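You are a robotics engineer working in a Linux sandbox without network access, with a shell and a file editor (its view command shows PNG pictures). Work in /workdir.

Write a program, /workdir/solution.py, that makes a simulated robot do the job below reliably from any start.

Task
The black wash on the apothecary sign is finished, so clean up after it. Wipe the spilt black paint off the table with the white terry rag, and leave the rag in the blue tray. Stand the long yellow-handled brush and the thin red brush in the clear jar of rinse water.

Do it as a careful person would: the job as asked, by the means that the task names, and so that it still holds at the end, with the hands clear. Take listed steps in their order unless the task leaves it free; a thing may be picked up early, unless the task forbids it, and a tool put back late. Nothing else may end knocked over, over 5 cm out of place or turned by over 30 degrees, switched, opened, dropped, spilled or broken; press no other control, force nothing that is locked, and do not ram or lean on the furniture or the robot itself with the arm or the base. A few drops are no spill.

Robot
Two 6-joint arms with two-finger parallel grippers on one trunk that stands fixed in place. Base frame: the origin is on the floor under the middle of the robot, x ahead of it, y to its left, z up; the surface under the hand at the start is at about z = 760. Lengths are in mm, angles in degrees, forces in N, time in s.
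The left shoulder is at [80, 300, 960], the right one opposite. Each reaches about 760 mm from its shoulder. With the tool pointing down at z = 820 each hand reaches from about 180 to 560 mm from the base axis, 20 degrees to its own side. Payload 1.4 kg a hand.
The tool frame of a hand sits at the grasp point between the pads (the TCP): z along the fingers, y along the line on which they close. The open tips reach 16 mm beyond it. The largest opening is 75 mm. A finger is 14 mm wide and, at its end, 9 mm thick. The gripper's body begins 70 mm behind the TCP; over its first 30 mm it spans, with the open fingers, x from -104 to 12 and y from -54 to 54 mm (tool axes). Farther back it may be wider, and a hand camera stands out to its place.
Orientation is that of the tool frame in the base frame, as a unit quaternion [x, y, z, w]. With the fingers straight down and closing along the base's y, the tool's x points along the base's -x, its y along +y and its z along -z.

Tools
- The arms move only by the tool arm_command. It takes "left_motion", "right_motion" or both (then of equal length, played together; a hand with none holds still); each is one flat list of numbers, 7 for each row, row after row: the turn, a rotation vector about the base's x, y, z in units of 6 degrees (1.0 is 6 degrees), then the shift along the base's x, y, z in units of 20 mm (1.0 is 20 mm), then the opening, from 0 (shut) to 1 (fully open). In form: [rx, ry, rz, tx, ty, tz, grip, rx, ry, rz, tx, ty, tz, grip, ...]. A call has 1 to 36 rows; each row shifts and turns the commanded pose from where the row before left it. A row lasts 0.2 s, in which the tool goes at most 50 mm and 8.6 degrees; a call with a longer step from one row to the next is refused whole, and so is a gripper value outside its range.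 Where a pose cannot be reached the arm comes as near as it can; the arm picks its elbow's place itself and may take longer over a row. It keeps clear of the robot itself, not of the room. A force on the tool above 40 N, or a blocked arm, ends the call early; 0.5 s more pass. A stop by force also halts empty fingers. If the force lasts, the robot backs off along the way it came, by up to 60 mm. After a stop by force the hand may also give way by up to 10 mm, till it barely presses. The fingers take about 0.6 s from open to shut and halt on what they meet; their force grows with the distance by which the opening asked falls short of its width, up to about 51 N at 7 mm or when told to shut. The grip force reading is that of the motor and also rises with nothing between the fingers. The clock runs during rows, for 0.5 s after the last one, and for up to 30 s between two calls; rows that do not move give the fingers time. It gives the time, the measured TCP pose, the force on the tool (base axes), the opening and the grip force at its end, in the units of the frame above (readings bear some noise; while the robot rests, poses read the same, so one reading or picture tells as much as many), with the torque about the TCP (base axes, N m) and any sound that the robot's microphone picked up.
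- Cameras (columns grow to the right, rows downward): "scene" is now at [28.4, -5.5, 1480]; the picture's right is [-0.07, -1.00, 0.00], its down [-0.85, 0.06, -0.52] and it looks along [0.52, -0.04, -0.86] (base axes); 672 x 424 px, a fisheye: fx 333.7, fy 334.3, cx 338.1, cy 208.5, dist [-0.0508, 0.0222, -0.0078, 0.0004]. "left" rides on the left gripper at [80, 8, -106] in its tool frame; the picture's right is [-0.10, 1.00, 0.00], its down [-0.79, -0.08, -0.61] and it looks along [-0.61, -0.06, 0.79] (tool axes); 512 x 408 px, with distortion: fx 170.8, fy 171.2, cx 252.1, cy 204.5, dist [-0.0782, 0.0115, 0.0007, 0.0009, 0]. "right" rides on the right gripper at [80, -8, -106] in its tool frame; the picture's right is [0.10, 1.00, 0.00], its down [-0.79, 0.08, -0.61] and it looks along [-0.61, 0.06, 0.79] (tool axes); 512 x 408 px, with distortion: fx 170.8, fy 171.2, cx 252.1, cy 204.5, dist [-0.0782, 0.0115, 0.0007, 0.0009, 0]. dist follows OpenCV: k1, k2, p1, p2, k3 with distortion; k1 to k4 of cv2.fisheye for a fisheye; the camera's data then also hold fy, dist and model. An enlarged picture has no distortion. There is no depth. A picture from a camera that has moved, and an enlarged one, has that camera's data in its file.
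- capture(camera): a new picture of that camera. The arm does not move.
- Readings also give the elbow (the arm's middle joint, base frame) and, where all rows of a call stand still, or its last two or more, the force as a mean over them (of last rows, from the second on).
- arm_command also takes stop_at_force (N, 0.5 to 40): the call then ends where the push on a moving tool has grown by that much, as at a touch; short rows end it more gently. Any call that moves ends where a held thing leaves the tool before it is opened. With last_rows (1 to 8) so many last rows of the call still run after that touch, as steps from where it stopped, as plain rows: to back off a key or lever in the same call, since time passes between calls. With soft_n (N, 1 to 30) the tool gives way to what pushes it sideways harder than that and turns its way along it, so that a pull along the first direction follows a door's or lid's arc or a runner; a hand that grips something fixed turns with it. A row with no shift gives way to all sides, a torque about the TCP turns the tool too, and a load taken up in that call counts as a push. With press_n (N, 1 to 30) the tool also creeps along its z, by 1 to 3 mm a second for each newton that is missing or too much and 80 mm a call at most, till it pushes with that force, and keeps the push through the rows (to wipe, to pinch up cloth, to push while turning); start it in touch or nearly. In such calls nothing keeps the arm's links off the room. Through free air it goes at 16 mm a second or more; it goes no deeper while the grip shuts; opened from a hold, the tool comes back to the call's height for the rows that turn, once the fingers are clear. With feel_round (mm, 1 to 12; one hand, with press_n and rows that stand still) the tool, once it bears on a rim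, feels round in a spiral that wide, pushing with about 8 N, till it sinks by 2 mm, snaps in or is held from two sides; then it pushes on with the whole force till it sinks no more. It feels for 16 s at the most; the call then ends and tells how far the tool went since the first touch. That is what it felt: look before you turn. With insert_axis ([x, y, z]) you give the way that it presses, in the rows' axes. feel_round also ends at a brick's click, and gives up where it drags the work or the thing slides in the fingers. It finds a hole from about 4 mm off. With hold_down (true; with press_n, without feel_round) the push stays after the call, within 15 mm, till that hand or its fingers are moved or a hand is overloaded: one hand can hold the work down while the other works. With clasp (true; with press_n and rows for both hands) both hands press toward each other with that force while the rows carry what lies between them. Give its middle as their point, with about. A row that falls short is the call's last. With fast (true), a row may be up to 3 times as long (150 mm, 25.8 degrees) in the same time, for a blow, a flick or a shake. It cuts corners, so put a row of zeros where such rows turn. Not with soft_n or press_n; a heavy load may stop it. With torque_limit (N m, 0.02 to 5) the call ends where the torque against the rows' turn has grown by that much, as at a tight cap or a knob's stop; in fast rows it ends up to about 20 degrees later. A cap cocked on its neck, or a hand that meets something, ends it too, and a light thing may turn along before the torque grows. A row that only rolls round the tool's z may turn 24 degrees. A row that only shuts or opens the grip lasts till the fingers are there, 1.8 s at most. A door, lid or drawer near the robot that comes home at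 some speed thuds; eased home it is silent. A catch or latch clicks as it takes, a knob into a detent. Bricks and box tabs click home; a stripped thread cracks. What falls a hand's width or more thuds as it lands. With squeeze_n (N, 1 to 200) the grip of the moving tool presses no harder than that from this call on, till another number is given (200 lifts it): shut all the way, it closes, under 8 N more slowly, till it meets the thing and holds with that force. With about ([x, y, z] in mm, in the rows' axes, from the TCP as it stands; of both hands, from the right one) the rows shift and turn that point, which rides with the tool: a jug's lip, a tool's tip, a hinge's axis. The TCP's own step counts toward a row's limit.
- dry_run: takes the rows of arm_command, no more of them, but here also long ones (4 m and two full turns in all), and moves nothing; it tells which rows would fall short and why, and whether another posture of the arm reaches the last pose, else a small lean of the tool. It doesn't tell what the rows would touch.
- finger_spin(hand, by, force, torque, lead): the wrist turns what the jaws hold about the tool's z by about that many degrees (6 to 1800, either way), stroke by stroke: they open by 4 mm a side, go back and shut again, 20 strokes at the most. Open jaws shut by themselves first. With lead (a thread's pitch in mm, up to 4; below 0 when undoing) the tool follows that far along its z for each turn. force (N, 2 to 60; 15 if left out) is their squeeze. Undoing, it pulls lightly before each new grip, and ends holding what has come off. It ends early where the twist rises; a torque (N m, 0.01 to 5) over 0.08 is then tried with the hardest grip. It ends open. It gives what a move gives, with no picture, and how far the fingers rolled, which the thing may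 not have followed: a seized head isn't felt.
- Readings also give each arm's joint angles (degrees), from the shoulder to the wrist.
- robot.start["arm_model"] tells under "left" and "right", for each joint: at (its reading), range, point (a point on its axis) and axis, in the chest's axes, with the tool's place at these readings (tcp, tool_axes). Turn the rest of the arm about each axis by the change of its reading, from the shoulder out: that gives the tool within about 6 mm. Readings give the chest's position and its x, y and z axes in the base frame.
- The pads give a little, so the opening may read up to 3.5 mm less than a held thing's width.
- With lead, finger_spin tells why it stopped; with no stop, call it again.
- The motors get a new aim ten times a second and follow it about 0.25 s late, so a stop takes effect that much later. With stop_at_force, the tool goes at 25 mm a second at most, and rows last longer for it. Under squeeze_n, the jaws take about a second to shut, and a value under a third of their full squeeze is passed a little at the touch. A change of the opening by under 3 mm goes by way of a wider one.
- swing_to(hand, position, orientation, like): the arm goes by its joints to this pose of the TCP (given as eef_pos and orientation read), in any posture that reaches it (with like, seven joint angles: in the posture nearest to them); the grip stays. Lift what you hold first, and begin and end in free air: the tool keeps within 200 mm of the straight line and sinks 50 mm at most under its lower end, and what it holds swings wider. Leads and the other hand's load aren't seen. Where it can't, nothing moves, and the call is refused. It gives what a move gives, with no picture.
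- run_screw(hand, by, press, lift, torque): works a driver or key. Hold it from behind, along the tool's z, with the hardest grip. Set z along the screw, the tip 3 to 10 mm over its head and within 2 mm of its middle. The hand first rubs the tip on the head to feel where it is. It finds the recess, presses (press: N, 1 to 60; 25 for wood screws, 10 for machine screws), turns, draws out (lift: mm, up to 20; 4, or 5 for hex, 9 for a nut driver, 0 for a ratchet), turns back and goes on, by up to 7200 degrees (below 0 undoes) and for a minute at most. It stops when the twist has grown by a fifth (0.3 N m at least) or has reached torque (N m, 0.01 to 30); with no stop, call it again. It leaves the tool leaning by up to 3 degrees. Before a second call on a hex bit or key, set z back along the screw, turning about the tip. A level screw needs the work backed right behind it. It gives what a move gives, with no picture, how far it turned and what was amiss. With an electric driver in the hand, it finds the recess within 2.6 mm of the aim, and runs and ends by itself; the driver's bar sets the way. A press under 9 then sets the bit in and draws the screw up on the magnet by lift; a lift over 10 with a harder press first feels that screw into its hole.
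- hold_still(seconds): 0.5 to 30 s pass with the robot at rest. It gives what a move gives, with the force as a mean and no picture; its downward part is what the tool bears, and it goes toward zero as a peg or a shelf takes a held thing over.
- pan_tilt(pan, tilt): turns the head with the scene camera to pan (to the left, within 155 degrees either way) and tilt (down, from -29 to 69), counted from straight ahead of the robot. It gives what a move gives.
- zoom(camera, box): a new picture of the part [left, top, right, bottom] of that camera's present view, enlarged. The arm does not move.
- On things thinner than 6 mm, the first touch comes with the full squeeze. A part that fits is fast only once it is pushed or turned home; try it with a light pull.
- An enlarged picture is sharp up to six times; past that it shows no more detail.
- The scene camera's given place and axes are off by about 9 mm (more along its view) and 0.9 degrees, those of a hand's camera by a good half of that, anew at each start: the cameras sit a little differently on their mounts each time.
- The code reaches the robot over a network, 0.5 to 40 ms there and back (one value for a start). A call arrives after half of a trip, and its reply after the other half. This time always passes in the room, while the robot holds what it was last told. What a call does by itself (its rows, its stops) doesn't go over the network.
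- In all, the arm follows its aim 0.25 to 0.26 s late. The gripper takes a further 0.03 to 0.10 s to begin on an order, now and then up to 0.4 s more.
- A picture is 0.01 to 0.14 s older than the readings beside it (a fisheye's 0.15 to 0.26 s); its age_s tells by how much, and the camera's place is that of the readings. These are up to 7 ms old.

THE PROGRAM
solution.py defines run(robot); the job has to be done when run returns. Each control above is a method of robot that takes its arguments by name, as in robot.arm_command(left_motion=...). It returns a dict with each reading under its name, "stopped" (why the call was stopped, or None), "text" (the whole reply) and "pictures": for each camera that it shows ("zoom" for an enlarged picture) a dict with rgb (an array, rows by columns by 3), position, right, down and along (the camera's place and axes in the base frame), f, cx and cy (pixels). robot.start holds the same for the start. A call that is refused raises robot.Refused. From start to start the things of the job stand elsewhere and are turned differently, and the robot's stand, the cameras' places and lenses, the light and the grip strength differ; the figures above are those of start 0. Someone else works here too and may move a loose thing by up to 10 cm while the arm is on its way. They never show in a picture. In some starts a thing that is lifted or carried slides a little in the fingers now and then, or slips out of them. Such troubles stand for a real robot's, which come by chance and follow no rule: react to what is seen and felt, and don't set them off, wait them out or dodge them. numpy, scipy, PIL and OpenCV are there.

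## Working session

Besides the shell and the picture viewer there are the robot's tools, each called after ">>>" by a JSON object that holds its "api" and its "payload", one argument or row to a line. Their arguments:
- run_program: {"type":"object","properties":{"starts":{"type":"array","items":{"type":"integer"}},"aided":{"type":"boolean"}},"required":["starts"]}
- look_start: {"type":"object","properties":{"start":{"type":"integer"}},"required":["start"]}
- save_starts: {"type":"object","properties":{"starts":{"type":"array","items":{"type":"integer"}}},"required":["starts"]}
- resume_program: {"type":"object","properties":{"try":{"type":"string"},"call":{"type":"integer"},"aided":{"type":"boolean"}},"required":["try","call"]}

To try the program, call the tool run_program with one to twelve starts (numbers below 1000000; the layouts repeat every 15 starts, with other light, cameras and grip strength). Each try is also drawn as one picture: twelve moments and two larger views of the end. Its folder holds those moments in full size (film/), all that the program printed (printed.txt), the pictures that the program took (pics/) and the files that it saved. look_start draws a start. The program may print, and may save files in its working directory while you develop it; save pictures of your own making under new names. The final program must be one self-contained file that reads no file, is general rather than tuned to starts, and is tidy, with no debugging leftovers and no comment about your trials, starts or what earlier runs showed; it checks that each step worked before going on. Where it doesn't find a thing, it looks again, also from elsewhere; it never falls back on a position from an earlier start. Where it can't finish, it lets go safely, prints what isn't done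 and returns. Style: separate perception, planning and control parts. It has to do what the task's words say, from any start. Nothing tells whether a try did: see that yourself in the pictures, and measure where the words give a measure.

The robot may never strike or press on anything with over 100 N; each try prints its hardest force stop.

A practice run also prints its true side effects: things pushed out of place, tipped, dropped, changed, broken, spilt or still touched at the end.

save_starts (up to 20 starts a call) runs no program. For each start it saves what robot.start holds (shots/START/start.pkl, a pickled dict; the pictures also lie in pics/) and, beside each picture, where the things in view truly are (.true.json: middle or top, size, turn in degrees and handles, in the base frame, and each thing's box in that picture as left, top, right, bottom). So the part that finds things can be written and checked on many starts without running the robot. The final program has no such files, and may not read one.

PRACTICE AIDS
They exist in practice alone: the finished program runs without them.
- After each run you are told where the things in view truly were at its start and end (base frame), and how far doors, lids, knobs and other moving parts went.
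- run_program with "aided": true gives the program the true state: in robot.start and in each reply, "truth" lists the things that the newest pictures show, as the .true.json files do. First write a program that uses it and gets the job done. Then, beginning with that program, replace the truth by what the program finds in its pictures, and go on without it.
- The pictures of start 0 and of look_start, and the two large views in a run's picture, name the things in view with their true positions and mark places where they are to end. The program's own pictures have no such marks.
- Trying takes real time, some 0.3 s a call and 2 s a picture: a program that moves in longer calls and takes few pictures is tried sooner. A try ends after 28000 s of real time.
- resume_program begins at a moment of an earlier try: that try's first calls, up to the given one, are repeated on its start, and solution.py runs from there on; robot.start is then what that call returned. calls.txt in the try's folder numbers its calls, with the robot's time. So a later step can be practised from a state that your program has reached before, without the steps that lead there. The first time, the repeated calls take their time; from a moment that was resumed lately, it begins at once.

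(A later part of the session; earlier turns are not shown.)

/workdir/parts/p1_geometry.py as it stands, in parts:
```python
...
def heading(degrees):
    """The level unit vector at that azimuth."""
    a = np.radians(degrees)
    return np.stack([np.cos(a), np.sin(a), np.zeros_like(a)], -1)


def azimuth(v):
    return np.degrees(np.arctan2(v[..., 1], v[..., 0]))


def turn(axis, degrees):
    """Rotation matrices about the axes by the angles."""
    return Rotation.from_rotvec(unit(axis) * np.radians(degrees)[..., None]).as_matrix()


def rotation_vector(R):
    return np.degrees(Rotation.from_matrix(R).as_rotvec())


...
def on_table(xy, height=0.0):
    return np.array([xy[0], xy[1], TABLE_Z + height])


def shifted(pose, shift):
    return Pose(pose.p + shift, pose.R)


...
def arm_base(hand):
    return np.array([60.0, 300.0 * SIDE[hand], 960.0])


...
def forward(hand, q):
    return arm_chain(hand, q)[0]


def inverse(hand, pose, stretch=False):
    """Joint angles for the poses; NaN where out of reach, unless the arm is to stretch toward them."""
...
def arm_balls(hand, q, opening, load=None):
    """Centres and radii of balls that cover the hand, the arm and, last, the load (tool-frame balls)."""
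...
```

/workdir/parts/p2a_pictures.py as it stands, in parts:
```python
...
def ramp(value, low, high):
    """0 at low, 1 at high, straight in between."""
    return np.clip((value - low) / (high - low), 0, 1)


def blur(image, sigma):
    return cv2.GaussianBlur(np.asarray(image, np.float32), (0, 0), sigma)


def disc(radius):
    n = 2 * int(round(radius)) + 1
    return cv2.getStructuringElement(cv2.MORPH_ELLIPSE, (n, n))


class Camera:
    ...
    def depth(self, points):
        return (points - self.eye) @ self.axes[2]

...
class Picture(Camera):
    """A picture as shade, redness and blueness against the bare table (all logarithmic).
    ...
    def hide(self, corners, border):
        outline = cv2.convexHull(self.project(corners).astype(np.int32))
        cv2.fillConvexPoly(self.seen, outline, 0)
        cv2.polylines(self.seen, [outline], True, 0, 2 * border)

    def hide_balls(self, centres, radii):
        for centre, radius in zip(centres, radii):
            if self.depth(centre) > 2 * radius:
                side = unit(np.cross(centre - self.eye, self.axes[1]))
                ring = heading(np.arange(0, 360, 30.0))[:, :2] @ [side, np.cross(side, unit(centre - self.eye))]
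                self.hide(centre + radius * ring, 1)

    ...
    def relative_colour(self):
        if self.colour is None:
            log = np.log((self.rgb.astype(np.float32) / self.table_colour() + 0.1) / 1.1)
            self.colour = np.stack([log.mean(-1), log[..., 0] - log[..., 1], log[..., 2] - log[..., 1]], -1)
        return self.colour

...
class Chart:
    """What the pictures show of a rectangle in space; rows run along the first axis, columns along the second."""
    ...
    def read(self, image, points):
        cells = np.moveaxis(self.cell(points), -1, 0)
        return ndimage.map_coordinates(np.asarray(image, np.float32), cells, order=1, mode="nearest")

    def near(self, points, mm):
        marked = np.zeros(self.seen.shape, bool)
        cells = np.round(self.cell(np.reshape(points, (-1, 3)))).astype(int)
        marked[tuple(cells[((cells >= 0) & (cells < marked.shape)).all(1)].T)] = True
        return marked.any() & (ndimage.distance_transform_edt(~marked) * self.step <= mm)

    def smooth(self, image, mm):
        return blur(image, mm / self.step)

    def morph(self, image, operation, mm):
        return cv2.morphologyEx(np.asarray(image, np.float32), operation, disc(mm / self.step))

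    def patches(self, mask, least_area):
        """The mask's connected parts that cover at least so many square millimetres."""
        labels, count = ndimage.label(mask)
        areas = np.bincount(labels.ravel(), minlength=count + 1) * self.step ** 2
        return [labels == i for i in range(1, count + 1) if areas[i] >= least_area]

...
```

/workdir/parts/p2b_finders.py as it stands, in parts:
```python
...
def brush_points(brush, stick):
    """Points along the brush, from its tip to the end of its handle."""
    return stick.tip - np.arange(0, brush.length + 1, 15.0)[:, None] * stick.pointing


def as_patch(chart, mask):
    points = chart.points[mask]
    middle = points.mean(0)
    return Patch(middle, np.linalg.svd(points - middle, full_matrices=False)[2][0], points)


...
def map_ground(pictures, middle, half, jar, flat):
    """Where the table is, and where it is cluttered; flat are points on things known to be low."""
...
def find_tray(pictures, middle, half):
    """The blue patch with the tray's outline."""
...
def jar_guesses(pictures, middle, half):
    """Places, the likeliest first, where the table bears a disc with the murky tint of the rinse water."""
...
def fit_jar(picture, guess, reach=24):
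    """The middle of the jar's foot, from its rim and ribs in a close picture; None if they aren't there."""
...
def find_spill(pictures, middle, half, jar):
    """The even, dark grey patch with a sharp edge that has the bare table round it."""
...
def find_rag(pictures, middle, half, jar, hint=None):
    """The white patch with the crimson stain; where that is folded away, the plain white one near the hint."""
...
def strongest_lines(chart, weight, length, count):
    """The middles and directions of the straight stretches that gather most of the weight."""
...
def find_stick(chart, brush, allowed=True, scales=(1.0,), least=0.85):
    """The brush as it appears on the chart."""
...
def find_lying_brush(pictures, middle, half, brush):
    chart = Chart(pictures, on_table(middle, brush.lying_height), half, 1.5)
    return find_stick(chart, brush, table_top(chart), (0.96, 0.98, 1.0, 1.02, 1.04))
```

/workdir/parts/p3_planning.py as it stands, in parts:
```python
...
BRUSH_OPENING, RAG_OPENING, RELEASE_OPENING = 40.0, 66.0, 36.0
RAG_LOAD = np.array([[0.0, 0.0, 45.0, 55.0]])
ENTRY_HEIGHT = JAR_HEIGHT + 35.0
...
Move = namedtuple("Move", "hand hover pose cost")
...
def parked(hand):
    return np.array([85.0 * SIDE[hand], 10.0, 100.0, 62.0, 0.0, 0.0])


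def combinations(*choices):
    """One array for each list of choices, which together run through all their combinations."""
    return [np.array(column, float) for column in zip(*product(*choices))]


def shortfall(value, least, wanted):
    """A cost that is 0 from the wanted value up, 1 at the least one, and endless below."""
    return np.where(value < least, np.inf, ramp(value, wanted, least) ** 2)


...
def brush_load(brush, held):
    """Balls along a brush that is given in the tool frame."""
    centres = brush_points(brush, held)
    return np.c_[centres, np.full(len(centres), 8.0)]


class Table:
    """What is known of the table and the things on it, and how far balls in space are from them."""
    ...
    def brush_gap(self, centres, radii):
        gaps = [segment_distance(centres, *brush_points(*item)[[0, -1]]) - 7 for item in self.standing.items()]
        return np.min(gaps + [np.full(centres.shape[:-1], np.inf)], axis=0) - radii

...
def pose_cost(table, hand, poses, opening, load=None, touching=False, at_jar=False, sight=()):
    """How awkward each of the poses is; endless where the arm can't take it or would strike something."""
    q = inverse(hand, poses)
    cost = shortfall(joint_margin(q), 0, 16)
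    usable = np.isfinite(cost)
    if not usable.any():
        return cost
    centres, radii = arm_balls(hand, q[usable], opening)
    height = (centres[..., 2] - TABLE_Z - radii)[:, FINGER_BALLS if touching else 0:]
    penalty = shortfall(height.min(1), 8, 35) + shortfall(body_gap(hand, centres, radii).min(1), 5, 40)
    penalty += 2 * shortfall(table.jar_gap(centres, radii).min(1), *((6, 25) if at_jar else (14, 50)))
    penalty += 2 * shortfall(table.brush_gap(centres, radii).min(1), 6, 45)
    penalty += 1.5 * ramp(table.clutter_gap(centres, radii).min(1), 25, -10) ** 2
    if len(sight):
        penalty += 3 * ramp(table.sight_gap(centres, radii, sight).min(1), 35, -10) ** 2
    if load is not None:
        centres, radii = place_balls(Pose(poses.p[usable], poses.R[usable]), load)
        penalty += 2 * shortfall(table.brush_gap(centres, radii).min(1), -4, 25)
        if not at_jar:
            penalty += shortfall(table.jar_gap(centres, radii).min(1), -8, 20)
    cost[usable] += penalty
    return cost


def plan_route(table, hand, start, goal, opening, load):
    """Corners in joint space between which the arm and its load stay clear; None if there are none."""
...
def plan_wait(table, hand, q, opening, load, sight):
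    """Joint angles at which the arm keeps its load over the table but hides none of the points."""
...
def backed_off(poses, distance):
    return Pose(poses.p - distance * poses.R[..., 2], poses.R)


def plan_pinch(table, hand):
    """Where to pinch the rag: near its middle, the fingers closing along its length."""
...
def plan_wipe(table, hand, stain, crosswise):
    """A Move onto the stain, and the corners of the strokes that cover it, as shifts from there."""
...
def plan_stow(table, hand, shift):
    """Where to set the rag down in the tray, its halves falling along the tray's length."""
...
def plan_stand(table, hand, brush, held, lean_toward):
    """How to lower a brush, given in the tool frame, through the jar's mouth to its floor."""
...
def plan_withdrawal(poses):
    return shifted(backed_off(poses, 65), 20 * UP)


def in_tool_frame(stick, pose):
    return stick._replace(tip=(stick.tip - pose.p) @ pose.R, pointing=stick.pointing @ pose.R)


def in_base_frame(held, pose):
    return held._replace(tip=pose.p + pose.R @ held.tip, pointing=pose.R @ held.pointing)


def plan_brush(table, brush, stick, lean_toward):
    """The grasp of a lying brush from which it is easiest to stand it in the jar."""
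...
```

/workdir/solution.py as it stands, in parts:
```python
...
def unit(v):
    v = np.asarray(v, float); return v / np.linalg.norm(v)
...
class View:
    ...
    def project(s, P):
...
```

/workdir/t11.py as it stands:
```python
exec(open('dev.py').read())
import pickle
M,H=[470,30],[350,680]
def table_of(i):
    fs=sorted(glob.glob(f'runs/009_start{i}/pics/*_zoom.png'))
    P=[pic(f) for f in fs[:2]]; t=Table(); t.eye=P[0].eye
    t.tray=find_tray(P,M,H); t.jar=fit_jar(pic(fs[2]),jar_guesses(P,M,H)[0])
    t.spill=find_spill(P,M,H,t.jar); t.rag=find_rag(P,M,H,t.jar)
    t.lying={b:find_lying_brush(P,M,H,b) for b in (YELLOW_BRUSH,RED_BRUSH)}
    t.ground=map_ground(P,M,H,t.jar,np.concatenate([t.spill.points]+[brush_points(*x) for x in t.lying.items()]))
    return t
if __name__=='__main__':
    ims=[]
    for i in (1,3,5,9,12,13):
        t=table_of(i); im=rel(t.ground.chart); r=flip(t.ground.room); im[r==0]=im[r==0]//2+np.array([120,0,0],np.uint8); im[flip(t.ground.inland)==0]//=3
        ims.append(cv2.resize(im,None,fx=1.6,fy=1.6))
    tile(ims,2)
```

```bash
cd /workdir && cat > parts/p2c_checks.py <<'EOF'
# ======================================================================================
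# Perception: checking on things whose place is roughly known
# ======================================================================================

def outline(table, name):
    """Points whose hull covers a thing that the table is known to bear."""
    ring = heading(np.arange(0, 360, 30.0))
    if name == "jar":
        return table.jar + np.concatenate([JAR_RADIUS * ring, JAR_RIM_RADIUS * ring + JAR_HEIGHT * UP])
    if name == "tray":
        along, across = TRAY_HALF[:, None] * [table.tray.axis, np.cross(UP, table.tray.axis)]
        return table.tray.middle + [a * along + b * across + h * UP for a, b, h in product((-1, 1), (-1, 1), (0, 25))]
    if name == "rag":
        return table.rag.points
    return brush_points(name, table.lying[name])


def has_moved(before, after, points):
    """Whether two pictures from one place differ where the points lie; False where the robot hides them."""
    region = np.zeros(before.seen.shape, np.uint8)
    cv2.fillConvexPoly(region, cv2.convexHull(before.project(points).astype(np.int32)), 1)
    region = (cv2.dilate(region, disc(3)) & cv2.erode(before.seen & after.seen, disc(3))) > 0
    logs = [np.log(picture.rgb.astype(np.float32) + 12) for picture in (before, after)]
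    old, new = (np.clip(blur(log, 0.8) - blur(log, 2.5), -0.1, 0.1)[region] for log in logs)
    return np.sum((old - new) ** 2) > 0.5 * (np.sum(old ** 2) + np.sum(new ** 2)) + 2e-4 * old.size + 0.1


def find_handle(picture, brush, expected, place):
    """A point on the lying brush's handle near the place, and its direction, in a hand camera's picture."""
    chart = Chart([picture], place, 130, 1.0)
    paint = brush.handle(chart) * chart.seen * chart.near(brush_points(brush, expected)[2:], 42)
    thin = paint - chart.morph(paint, cv2.MORPH_OPEN, 11)
    for middle, way in strongest_lines(chart, thin, 130, 2):
        way = way * np.sign(dot(way, expected.pointing))
        line = middle + np.arange(-130, 130)[:, None] * way
        if dot(way, expected.pointing) > 0.94 and np.sum(chart.read(thin, line) > 0.4) > 35:
            return middle + dot(place - middle, way) * way, way
    return None


def find_carried_brush(picture, brush, expected):
    """The upright brush as it appears on the plane that holds its expected line and faces the camera."""
    across = unit(np.cross(expected.pointing, expected.tip - picture.eye))
    middle = expected.tip - 0.45 * brush.length * expected.pointing
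    chart = Chart([picture], middle, (0.5 * brush.length + 40, 100), 1.0, (expected.pointing, across))
    stick = find_stick(chart, brush, scales=(0.88, 0.94, 1.0, 1.06, 1.12), least=0.8)
    return stick if stick is not None and dot(stick.pointing, expected.pointing) > 0.7 else None


def find_standing_brush(picture, brush, jar):
    """The brush with its tip on the jar's floor and its shaft on the rim, if it is seen so."""
    colour = picture.relative_colour()
    marks = brush.marks(namedtuple("Colour", "shade red blue")(*np.moveaxis(colour, -1, 0)))
    marks = blur(marks, 1.5 * picture.focal[0] / picture.depth(jar))
    x, y, bearing = combinations(np.arange(-48, 49, 6), np.arange(-48, 49, 6), np.arange(0, 360, 4))
    inside = np.hypot(x, y) < 50
    feet = jar + np.c_[x, y, np.full(len(x), JAR_FLOOR)][inside]
    pointing = unit(feet - jar - JAR_HEIGHT * UP - (JAR_RIM_RADIUS - 6) * heading(bearing[inside]))
    from_tip = np.arange(40, brush.length + 45, 4.0)
    expected = sum(((from_tip > a) & (from_tip < b)) for a, b, _, _ in brush.bands).astype(float)
    uv = picture.project(feet[:, None] - from_tip[:, None] * pointing[:, None]).astype(np.float32)
    seen = cv2.remap(picture.seen, uv, None, cv2.INTER_NEAREST)
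    found = cv2.remap(marks, uv, None, cv2.INTER_LINEAR) * seen
    match = found @ expected / np.sqrt((seen @ expected + 1e-6) * np.sum(found ** 2, 1) + 1e-6)
    match *= ramp(found @ expected / expected.sum(), 0.05, 0.4) ** 0.25
    i = np.argmax(match)
    return Stick(feet[i], pointing[i], 1.0, match[i]) if match[i] > 0.75 else None


def find_residue(picture, spill):
    """What is left of the paint on and round the spill; None where the table is clean."""
    chart = Chart([picture], spill.middle, 130, 1.0)
    shade = chart.smooth(chart.shade, 1.5)
    darkness = chart.smooth(chart.morph(shade, cv2.MORPH_CLOSE, 36), 6) - shade
    grey = (np.abs(chart.smooth(chart.warmth, 1.5)) < 0.1) & chart.seen
    zone = chart.near(spill.points, 14)
    stains = chart.patches((darkness > 0.06) & grey & zone, 25)
    mask = np.any(stains + [np.zeros_like(zone)], axis=0)
    return as_patch(chart, mask) if mask.any() else None


EOF
cat > parts/p4_control.py <<'EOF'
# ======================================================================================
# Control: moving the arms and taking pictures
# ======================================================================================

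class Setback(Exception):
    """Something went other than planned, so it is time to look again."""


def between(a, b, share):
    twist = rotation_vector(b.R @ a.R.T)
    return Pose(a.p + share * (b.p - a.p), turn(twist, share * np.linalg.norm(twist)) @ a.R)


def apart(a, b, mm, degrees):
    """The distance between two poses, in steps of so many millimetres or degrees."""
    return max(np.linalg.norm(b.p - a.p) / mm, np.linalg.norm(rotation_vector(b.R @ a.R.T)) / degrees)


class Arm:
    """One arm. aim is the pose it was last told; pose is where its soft joints have got to."""

    ROWS_PER_CALL = 36

    def __init__(self, robot, hand):
        self.robot, self.hand = robot, hand
        self.note(robot.start)
        self.aim, self.opening = self.pose, min(self.width, FULL_OPENING)
        self.held = self.in_hand = None

    def note(self, reply):
        position, orientation = reply[f"{self.hand}_eef_pos"], reply[f"{self.hand}_orientation"]
        self.pose = Pose(np.array(position, float), Rotation.from_quat(orientation).as_matrix())
        self.width = reply[f"{self.hand}_gripper_width"]

    @property
    def joints(self):
        return inverse(self.hand, self.pose, stretch=True)

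    @property
    def load(self):
        if self.held is None:
            return None
        return RAG_LOAD if self.held == "rag" else brush_load(self.held, self.in_hand)

    def follow(self, poses):
        """Play one row for each pose."""
        for first in range(0, len(poses), self.ROWS_PER_CALL):
            rows = []
            for pose in poses[first:first + self.ROWS_PER_CALL]:
                rows += [*rotation_vector(pose.R @ self.aim.R.T) / 6, *(pose.p - self.aim.p) / 20,
                         self.opening / FULL_OPENING]
                self.aim = pose
            reply = self.robot.arm_command(**{f"{self.hand}_motion": [float(value) for value in rows]})
            self.note(reply)
            if reply["stopped"]:
                self.aim = self.pose
            if self.held is not None and self.width < EMPTY_WIDTH:
                lost, self.held = self.held, None
                raise Setback(f"the {getattr(lost, 'name', lost)} slipped out of the {self.hand} hand")
            if reply["stopped"]:
                raise Setback(reply["stopped"])

    def glide(self, *corners, mm=15.0):
        """Straight lines through the poses, at so many millimetres a row."""
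        poses = [self.aim]
        for corner in corners:
            start, count = poses[-1], int(apart(poses[-1], corner, mm, 5.0)) + 1
            poses += [between(start, corner, (i + 1) / count) for i in range(count)]
        self.follow(poses[1:])

    def travel(self, table, goal):
        """Go to these joint angles by a route that keeps clear of everything."""
        start = inverse(self.hand, self.aim, stretch=True)
        route = plan_route(table, self.hand, start, goal, max(self.opening, self.width), self.load)
        if route is None:
            raise Setback(f"there is no clear way for the {self.hand} arm")
        mm, degrees = (40.0, 7.5) if self.held is None else (28.0, 6.0)
        poses = []
        for a, b in zip(route, route[1:]):
            fine = forward(self.hand, np.linspace(a, b, 21))
            pace = max(apart(Pose(*u), Pose(*v), mm, degrees) for u, v in zip(zip(*fine), list(zip(*fine))[1:]))
            count = int(max(20 * pace, np.abs(b - a).max() / degrees)) + 1
            poses += [Pose(*pose) for pose in zip(*forward(self.hand, np.linspace(a, b, count + 1)[1:]))]
        self.follow(poses + poses[-1:])

    def corrected(self, target, gain=1.0):
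        """The aim that makes up for how far the hand is from the target."""
        twist = rotation_vector(target.R @ self.pose.R.T)
        return Pose(self.aim.p + gain * (target.p - self.pose.p), turn(twist, gain * np.linalg.norm(twist)) @ self.aim.R)

    def reach(self, target, mm=15.0):
        """Go straight to the target, and make up for the joints' give."""
        self.glide(self.corrected(target), mm=mm)
        for _ in range(2):
            if apart(self.pose, target, 3.5, 2.0) > 1 and apart(self.aim, target, 25.0, 6.0) < 1:
                self.glide(self.corrected(target, 0.8))

    def lower(self, target, beyond):
        """Sink toward the target, and up to so far beyond it, till the hand is held up; True if it is."""
        step = 7.0
        while self.pose.p[2] > target.p[2] - beyond + 2:
            height = self.pose.p[2]
            aim = self.corrected(Pose(np.r_[target.p[:2], height], target.R), 0.5)
            self.follow([shifted(aim, -step * UP)])
            if height - self.pose.p[2] < 0.4 * step:
                return True
        return False

    def set_opening(self, opening, rows=2):
        """Open or shut the fingers over so many rows."""
        self.opening = opening
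        self.follow([self.aim] * rows)

    def let_go(self, opening):
        self.held = None
        self.set_opening(opening, 4)


class Eyes:
    """Pictures in which the parts that the robot hides are marked."""

    def __init__(self, robot, arms):
        self.robot, self.arms, self.view = robot, arms, None

    def hide_robot(self, picture, loads=True):
        for arm in self.arms:
            centres, radii = arm_balls(arm.hand, arm.joints, arm.width, arm.load if loads else None)
            picture.hide_balls(centres, radii + 10)
            if arm.held == "rag":
                picture.hide_balls([arm.pose.p - 45 * UP], [100.0])
        return picture

    def turn_head(self, pan, tilt):
        self.robot.pan_tilt(pan=pan, tilt=tilt)
        self.robot.hold_still(seconds=0.5)

    def overview(self):
        self.view = self.hide_robot(Picture(self.robot.capture(camera="scene")["pictures"]["scene"]))
        return self.view

    def close_up(self, points, border, loads=True):
        """An enlarged picture of the points and of so many pixels round them."""
        uv = self.view.project(np.asarray(points))
        side = min(np.ptp(uv, axis=0).max() + 2 * border, self.view.size.min())
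        corner = np.clip((uv.min(0) + uv.max(0) - side) / 2, 0, self.view.size - side)
        box = [int(value) for value in (*corner, *(corner + side))]
        return self.hide_robot(Picture(self.robot.zoom(camera="scene", box=box)["pictures"]["zoom"]), loads)

    def hand_view(self, arm):
        picture = Picture(self.robot.capture(camera=arm.hand)["pictures"][arm.hand])
        for side in (1, -1):
            tip = [(x, side * (arm.width / 2 + y), FINGER_TIP + 3) for x in (-12, 11) for y in (-4, 13)]
            root = [(x, side * (arm.width / 2 + y), -75) for x in (-80, 14) for y in (-4, 26)]
            picture.hide(arm.pose.p + np.array(tip + root) @ arm.pose.R.T, 2)
        body = np.array(list(product((-104, 16), (-58, 58), (-66, -100))))
        picture.hide(arm.pose.p + body @ arm.pose.R.T, 2)
        return picture


EOF
cat > parts/p5_job.py <<'EOF'
# ======================================================================================
# The job
# ======================================================================================

BRUSHES = (YELLOW_BRUSH, RED_BRUSH)
WORK_MIDDLE, WORK_HALF = np.array([470.0, 20.0]), np.array([350.0, 680.0])
HEAD_TURNS = [(0.0, 58.0), (14.0, 50.0), (-14.0, 52.0)]


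class Job:
    def __init__(self, robot):
        self.arms = {hand: Arm(robot, hand) for hand in HANDS}
        self.eyes = Eyes(robot, list(self.arms.values()))
        self.table = Table()
        self.reference = None
        self.wiped = False

    # ---------------------------------------------------------------- looking

    def clear_view(self):
        for arm in self.arms.values():
            if arm.held is None and np.abs(arm.joints - parked(arm.hand)).max() > 8:
                arm.travel(self.table, parked(arm.hand))

    def survey(self):
        table = self.table
        self.clear_view()
        self.reference = self.eyes.overview()
        table.eye = self.reference.eye
        corners = np.array([on_table((x, y)) for x in (200, 760) for y in (-40, 600)])
        pictures = [self.eyes.close_up(corners * [1, side, 1], 10) for side in (1, -1)]
        area = (pictures, WORK_MIDDLE, WORK_HALF)
        table.jar = self.locate_jar(jar_guesses(*area))
        table.tray = find_tray(*area)
        table.spill = table.spill or find_spill(*area, table.jar)
        table.rag = find_rag(*area, table.jar, table.rag and table.rag.middle)
        table.lying = {brush: stick for brush in BRUSHES if (stick := find_lying_brush(*area, brush))}
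        flat = [brush_points(*item) for item in table.lying.items()]
        flat += [patch.points for patch in (table.spill, table.rag) if patch]
        table.ground = map_ground(*area, table.jar, np.concatenate(flat + [np.zeros((0, 3))]))

    def locate_jar(self, guesses):
        for guess in guesses:
            picture = self.eyes.close_up([guess, guess + JAR_HEIGHT * UP], 40)
            jar = fit_jar(picture, guess)
            if jar is not None:
                self.table.standing = {brush: stick for brush in BRUSHES
                                       if (stick := find_standing_brush(picture, brush, jar))}
                return jar
        return None

    def expect_unmoved(self, *things):
        view = self.eyes.overview()
        for thing in things:
            if has_moved(self.reference, view, outline(self.table, thing)):
                raise Setback(f"the {getattr(thing, 'name', thing)} has moved")

    def approach(self, move, opening=None):
        if not np.isfinite(move.cost):
            raise Setback("no hand can get there")
        arm = self.arms[move.hand]
        if opening is not None:
            arm.opening = opening
        arm.travel(self.table, inverse(move.hand, move.hover))
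        return arm

    # ---------------------------------------------------------------- the rag

    def take_rag(self):
        move = min((plan_pinch(self.table, hand) for hand in HANDS), key=lambda option: option.cost)
        arm = self.approach(move, RAG_OPENING)
        self.expect_unmoved("rag", "jar")
        arm.glide(shifted(move.pose, 30 * UP))
        arm.lower(move.pose, 14)
        arm.set_opening(0.0, 5)
        if arm.width > EMPTY_WIDTH:
            arm.held = "rag"
        arm.glide(shifted(move.pose, 20 * UP), move.hover)
        if arm.held is None:
            raise Setback("the fingers missed the rag")
        return arm

    def wipe(self, arm):
        stain, way = self.table.spill, None
        for round_ in range(4):
            move, strokes = plan_wipe(self.table, arm.hand, stain, way)
            way = unit(strokes[1] - strokes[0])
            self.approach(move)
            self.expect_unmoved("jar", "tray")
            arm.glide(shifted(move.pose, 30 * UP))
            arm.lower(move.pose, 16)
            pressed = arm.aim
            arm.glide(*[shifted(pressed, stroke) for stroke in strokes], pressed, mm=12.0)
            arm.glide(shifted(move.pose, 25 * UP), move.hover)
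            zone = self.table.spill.middle + 60 * heading(np.arange(0, 360, 60.0))
            arm.travel(self.table, plan_wait(self.table, arm.hand, arm.joints, 10.0, arm.load, zone))
            stain = find_residue(self.eyes.close_up(zone, 25), self.table.spill)
            if stain is None:
                self.wiped = True
                return

    def stow_rag(self, arm):
        move = plan_stow(self.table, arm.hand, np.zeros(3))
        self.approach(move)
        self.expect_unmoved("jar", "tray")
        arm.reach(move.hover)
        arm.reach(shifted(move.pose, 50 * UP), mm=10.0)
        arm.lower(move.pose, 0)
        arm.let_go(RELEASE_OPENING)
        arm.glide(shifted(arm.aim, 60 * UP), move.hover)

    # ---------------------------------------------------------------- the brushes

    def lean_toward(self, brush):
        """The long brush is to lean away from where the short one will come in."""
        return unit((self.table.jar - arm_base("left")) * [1, 1, 0]) if brush is YELLOW_BRUSH else None

    def take_brush(self, brush):
        stick = self.table.lying[brush]
        move = plan_brush(self.table, brush, stick, self.lean_toward(brush))
        arm = self.approach(move, BRUSH_OPENING)
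        self.expect_unmoved(brush, "jar")
        place = stick.tip + dot(move.pose.p - stick.tip, stick.pointing) * stick.pointing
        handle = find_handle(self.eyes.hand_view(arm), brush, stick, place)
        if handle is None:
            raise Setback(f"the {brush.name} isn't under the hand")
        swivel = turn(UP, azimuth(handle[1]) - azimuth(stick.pointing))
        grasp = Pose(handle[0] + swivel @ (move.pose.p - place), swivel @ move.pose.R)
        arm.glide(shifted(grasp, 35 * UP), shifted(grasp, 20 * UP))
        arm.lower(grasp, 16)
        arm.set_opening(18.0)
        arm.lower(grasp, 16)
        arm.set_opening(0.0, 4)
        if arm.width > EMPTY_WIDTH:
            arm.held, arm.in_hand = brush, in_tool_frame(stick, move.pose)
        arm.glide(shifted(grasp, 20 * UP), shifted(backed_off(grasp, 55), 20 * UP), mm=10.0)
        if arm.held is None:
            raise Setback(f"the fingers missed the {brush.name}")
        return arm

    def stand_brush(self, arm):
        brush, table = arm.held, self.table
        move = plan_stand(table, arm.hand, brush, arm.in_hand, self.lean_toward(brush))
        self.approach(move)
        for _ in range(3):
            expected = in_base_frame(arm.in_hand, arm.pose)
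            picture = self.eyes.close_up(np.r_[brush_points(brush, expected), [table.jar]], 35, loads=False)
            seen = find_carried_brush(picture, brush, expected)
            if seen is None:
                raise Setback(f"the {brush.name} isn't seen in the hand")
            arm.in_hand = in_tool_frame(seen, arm.pose)
            move = plan_stand(table, arm.hand, brush, arm.in_hand, self.lean_toward(brush))
            break
        self.expect_unmoved("jar")
        arm.reach(move.hover)
        arm.glide(between(move.hover, move.pose, 0.4), mm=10.0)
        arm.reach(between(move.hover, move.pose, 0.8), mm=10.0)
        arm.lower(move.pose, 0)
        self.eyes.close_up([table.jar, table.jar + 200 * UP], 35)
        arm.let_go(RELEASE_OPENING)
        arm.glide(plan_withdrawal(arm.aim), mm=10.0)
        table.standing[brush] = in_base_frame(arm.in_hand, move.pose)


EOF
python3 - <<'EOF'
s=open('/workdir/parts/p3_planning.py').read()
s=s.replace("RAG_LOAD = ","EMPTY_WIDTH = 1.5\nRAG_LOAD = ").replace("penalty += 2 * shortfall(table.brush_gap(centres, radii).min(1), 6, 45)","penalty += shortfall(table.brush_gap(centres, radii).min(1), 4, 30)").replace("penalty += 2 * shortfall(table.brush_gap(centres, radii).min(1), -4, 25)","penalty += 0.5 * ramp(table.brush_gap(centres, radii).min(1), 20, -10) ** 2")
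open('/workdir/parts/p3_planning.py','w').write(s)
EOF
mkdir -p dbg && cat > dbg/log.py <<'EOF'

# ---- development logging ----
import time as _time, pickle as _pickle, traceback as _tb
np.set_printoptions(precision=1, suppress=True, linewidth=200)
_LOG = open('log.txt', 'w')
def _log(*a):
    print(*a, file=_LOG); _LOG.flush()
_NAMES = ('terry rag', 'flat paint brush', 'detail brush', 'water jar', 'sorting tray')
class _Spy:
    def __init__(s, robot):
        s._r = robot; s.start = robot.start; s.Refused = robot.Refused; s.n = 0; s.last = {}; s.clock = 0
    def __getattr__(s, name):
        f = getattr(s._r, name)
        def call(**k):
            r = f(**k); s.n += 1; s.clock = r.get('clock', s.clock)
            if name in ('capture', 'zoom'):
                _log(f'  #{s.n} {name} {k}')
            if r.get('stopped'): _log(f'  #{s.n} STOPPED', r['stopped'])
            for l in r['text'].split('\n'):
                if not l.startswith(('left', 'right', 'chest', 'head', 'clock')) and name == 'arm_command' and l.strip(): _log('     text:', l[:200])
            for t in r.get('truth', []) or []:
                if t['name'] in _NAMES and 'centre' in t:
                    d = {k: t[k] for k in t if k in ('centre', 'yaw', 'tilt', 'foot_top_z', 'corners', 'top_z')}
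                    if s.last.get(t['name']) != d: _log('     truth', t['name'], d)
                    s.last[t['name']] = d
            s.reply = r
            return r
        return call
def _short(v):
    if isinstance(v, Move):
        if v.hand is None or not np.isfinite(v.cost): return 'NO_MOVE'
        return f'Move({v.hand} cost {v.cost:.2f} p {v.pose.p} q {inverse(v.hand, v.pose)})'
    if isinstance(v, Patch): return f'Patch({v.middle} az {azimuth(v.axis):.0f} n {len(v.points)})'
    if isinstance(v, Stick): return f'Stick(tip {v.tip} dir {v.pointing * 100} az {azimuth(v.pointing):.0f} scale {v.scale} match {v.match:.2f})'
    if isinstance(v, Brush): return v.name
    if isinstance(v, Pose): return f'Pose({v.p})'
    if isinstance(v, (Picture, Table, Chart, Job, Eyes)): return '.'
    if isinstance(v, Arm): return v.hand
    if isinstance(v, np.ndarray): return str(v) if v.size < 8 else f'array{v.shape}'
    if isinstance(v, (list, tuple)): return '[' + ', '.join(_short(x) for x in v[:4]) + ']'
    return str(v)[:80]
_DEPTH = [0]
def _wrap(f, name):
    def g(*a, **k):
        _DEPTH[0] += 1
        try: r = f(*a, **k)
        finally: _DEPTH[0] -= 1
        if _DEPTH[0] == 0: _log('   ', name, *[_short(x) for x in a if isinstance(x, (Brush, Stick))], '->', _short(r))
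        return r
    return g
for _n in list(globals()):
    if (_n.startswith(('find_', 'plan_', 'fit_')) or _n in ('has_moved', 'jar_guesses', 'rag_overhang')) and _n not in ('plan_withdrawal',): globals()[_n] = _wrap(globals()[_n], _n)
def _wrap_arm(name):
    f = getattr(Arm, name)
    def g(s, *a, **k):
        try: return_value = f(s, *a, **k)
        finally:
            r = getattr(s.robot, 'reply', {})
            _log(f'  #{s.robot.n} t={s.robot.clock:.0f} {s.hand} {name} at {s.pose.p} tipz {(s.pose.p + 16 * s.pose.R[:, 2])[2]:.1f} lag {s.pose.p - s.aim.p} {rotation_vector(s.pose.R @ s.aim.R.T)} w {s.width} F {r.get(s.hand + "_force")}')
        return return_value
    setattr(Arm, name, g)
for _n in ('glide', 'travel', 'lower', 'set_opening'): _wrap_arm(_n)
def _wrap_job(name):
    f = getattr(Job, name)
    def g(s, *a, **k):
        _log('==', name, *[_short(x) for x in a])
        try: return f(s, *a, **k)
        except Setback as e:
            _log('!! setback in', name, e); raise
    setattr(Job, name, g)
for _n in [n for n in vars(Job) if not n.startswith('_') and callable(getattr(Job, n)) and n not in ('lean_toward', 'unfinished', 'busy_arm')]: _wrap_job(_n)
EOF
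cat > dbg/x1.py <<'EOF'
def run(robot):
    job = Job(_Spy(robot))
    job.eyes.turn_head(*HEAD_TURNS[0])
    for brush in BRUSHES:
        try:
            job.survey()
            job.stand_brush(job.take_brush(brush))
        except Setback as e:
            print(e)
            if any(a.held for a in job.arms.values()): return
    job.survey()
EOF
cat parts/p*.py dbg/log.py dbg/x1.py > solution.py && python3 -c "
import ast;ast.parse(open('solution.py').read())"; python3 t12.py 2 6 | cut -c1-150
```

```text
2 jar [ 432. -202.  760.]
   pinch left cost 1.63 q [-17  71  38  49   5 -12] down 22 az -4 0.0s 
   wipe left cost 0.09 q [-36  57  65  48   5 -26] down 12 az -10 0.2s 12 67.5
   stow left cost 1.66 q [-55  49  77  53   4 -69] down 4 az 14 0.0s 
   yellow brush right cost 0.60 q [-12  47  89  40  11 107] down 12 az 61 0.2s held [200.5   0.   51.5]
     stand right cost 0.16 q [ 24 -11 146 -24 -32  18] down 72 az -10 0.0s lean az -57 z 765 route 3 0.3
   red brush right cost 4.56 q [ 69  76  30  65  -4 -66] down 10 az 44 0.1s held [130.   0.  13.]
     stand right cost 2.48 q [ -5  11 154 -62  52 -10] down 82 az 48 0.0s lean az 48 z 785 route 3 0.3
6 jar [ 426. -218.  760.]
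   pinch left cost 1.67 q [-18  68  45  42   6 -13] down 25 az -3 0.0s 
   wipe left cost 0.06 q [-38  58  62  49   4 -17] down 12 az -20 0.2s 12 45.0
   stow left cost 2.89 q [-70  59  57  45   3  -8] down 19 az -61 0.0s 
   yellow brush right cost 0.50 q [-14  50  84  43  12 104] down 12 az 62 0.2s held [200.5  -0.   51.5]
     stand right cost 0.16 q [ 21 -14 148 -24 -30  16] down 72 az -10 0.0s lean az -57 z 765 route 3 0.3
   red brush left cost 1.57 q [-36  13 144  26   0  94] down 2 az 140 0.2s held [145.   0.  13.]
     stand left cost 1.22 q [-46  46  88 -34 -27  -5] down 80 az -74 0.0s lean az -27 z 785 route 3 0.3
```

>>> {"api": "run_program", "payload": {
  "starts": [6,7],
  "aided": true
}}

```text
start 6: the program ran to its end; ended at 98 s after 71 calls; force stops 0; side effects: none; picture: runs/010_start6/film.png
truly, at the start (base frame, mm): terry rag middle [607.0, 130.0, 769.0]; sorting tray top [250.0, -188.0, 762.0], turned -94.0 degrees; flat paint brush middle [538.0, -296.0, 767.0], turned 63.0 degrees; water jar middle [430.0, -210.0, 825.0], turned -90.0 degrees; detail brush middle [303.0, 241.0, 763.0], turned 50.0 degrees; sorting tray middle [250.0, -188.0, 772.0], turned -91.0 degrees; tube cap middle [498.0, 442.0, 784.0], turned 93.0 degrees; lamp black paint tube middle [581.0, 446.0, 773.0], turned 93.0 degrees; tube cap middle [503.0, 545.0, 784.0], turned 87.0 degrees; tube cap middle [577.0, -325.0, 784.0], turned 92.0 degrees; antique gold paint tube middle [586.0, 540.0, 773.0], turned 87.0 degrees; tube cap middle [493.0, 613.0, 784.0], turned 92.0 degrees; pearl grey paint tube middle [660.0, -323.0, 773.0], turned 92.0 degrees; copper paint tube middle [576.0, 617.0, 773.0], turned 92.0 degrees; paint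 palette middle [743.0, 162.0, 766.0], turned -90.0 degrees; felt scrap middle [790.0, 287.0, 772.0]
truly, at the end (base frame, mm): terry rag middle [607.0, 130.0, 769.0]; sorting tray top [250.0, -188.0, 762.0], turned -94.0 degrees; flat paint brush middle [467.0, -240.0, 907.0], turned 133.0 degrees; water jar middle [430.0, -210.0, 825.0], turned -90.0 degrees; detail brush middle [444.0, -228.0, 848.0], turned 134.0 degrees; tube cap middle [493.0, 613.0, 784.0], turned 92.0 degrees; tube cap middle [503.0, 545.0, 784.0], turned 87.0 degrees; tube cap middle [498.0, 700.0, 784.0], turned 90.0 degrees

start 7: the program ran to its end; ended at 34 s after 23 calls; force stops 0; side effects: brush is still touched; picture: runs/010_start7/film.png
truly, at the start (base frame, mm): terry rag middle [657.0, 80.0, 769.0]; sorting tray top [326.0, -97.0, 762.0], turned 176.0 degrees; flat paint brush middle [588.0, -346.0, 767.0], turned 63.0 degrees; water jar middle [371.0, -266.0, 825.0], turned 7.0 degrees; detail brush middle [495.0, 200.0, 763.0], turned 98.0 degrees; tube cap middle [627.0, -375.0, 784.0], turned 92.0 degrees; pearl grey paint tube middle [710.0, -373.0, 773.0], turned 92.0 degrees; lamp black paint tube middle [631.0, 396.0, 773.0], turned 93.0 degrees; tube cap middle [553.0, 495.0, 784.0], turned 87.0 degrees; sorting tray middle [326.0, -97.0, 772.0], turned 179.0 degrees; apothecary sign middle [736.0, -161.0, 766.0], turned -90.0 degrees; felt sheet middle [761.0, -167.0, 761.0]; antique gold paint tube middle [636.0, 490.0, 773.0], turned 87.0 degrees; tube cap middle [543.0, 563.0, 784.0], turned 92.0 degrees; copper paint tube middle [626.0, 567.0, 773.0], turned 92.0 degrees; dragonfly middle [850.0, -351.0, 762.0], turned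 -89.0 degrees
truly, at the end (base frame, mm): terry rag middle [657.0, 80.0, 769.0]; sorting tray top [326.0, -97.0, 762.0], turned 176.0 degrees; flat paint brush middle [389.0, -292.0, 1086.0], turned 21.0 degrees; water jar middle [371.0, -266.0, 825.0], turned 7.0 degrees; detail brush middle [495.0, 200.0, 763.0], turned 98.0 degrees; sorting tray middle [326.0, -97.0, 772.0], turned 179.0 degrees; tube cap middle [627.0, -375.0, 784.0], turned 92.0 degrees
the yellow brush isn't seen in the hand
```

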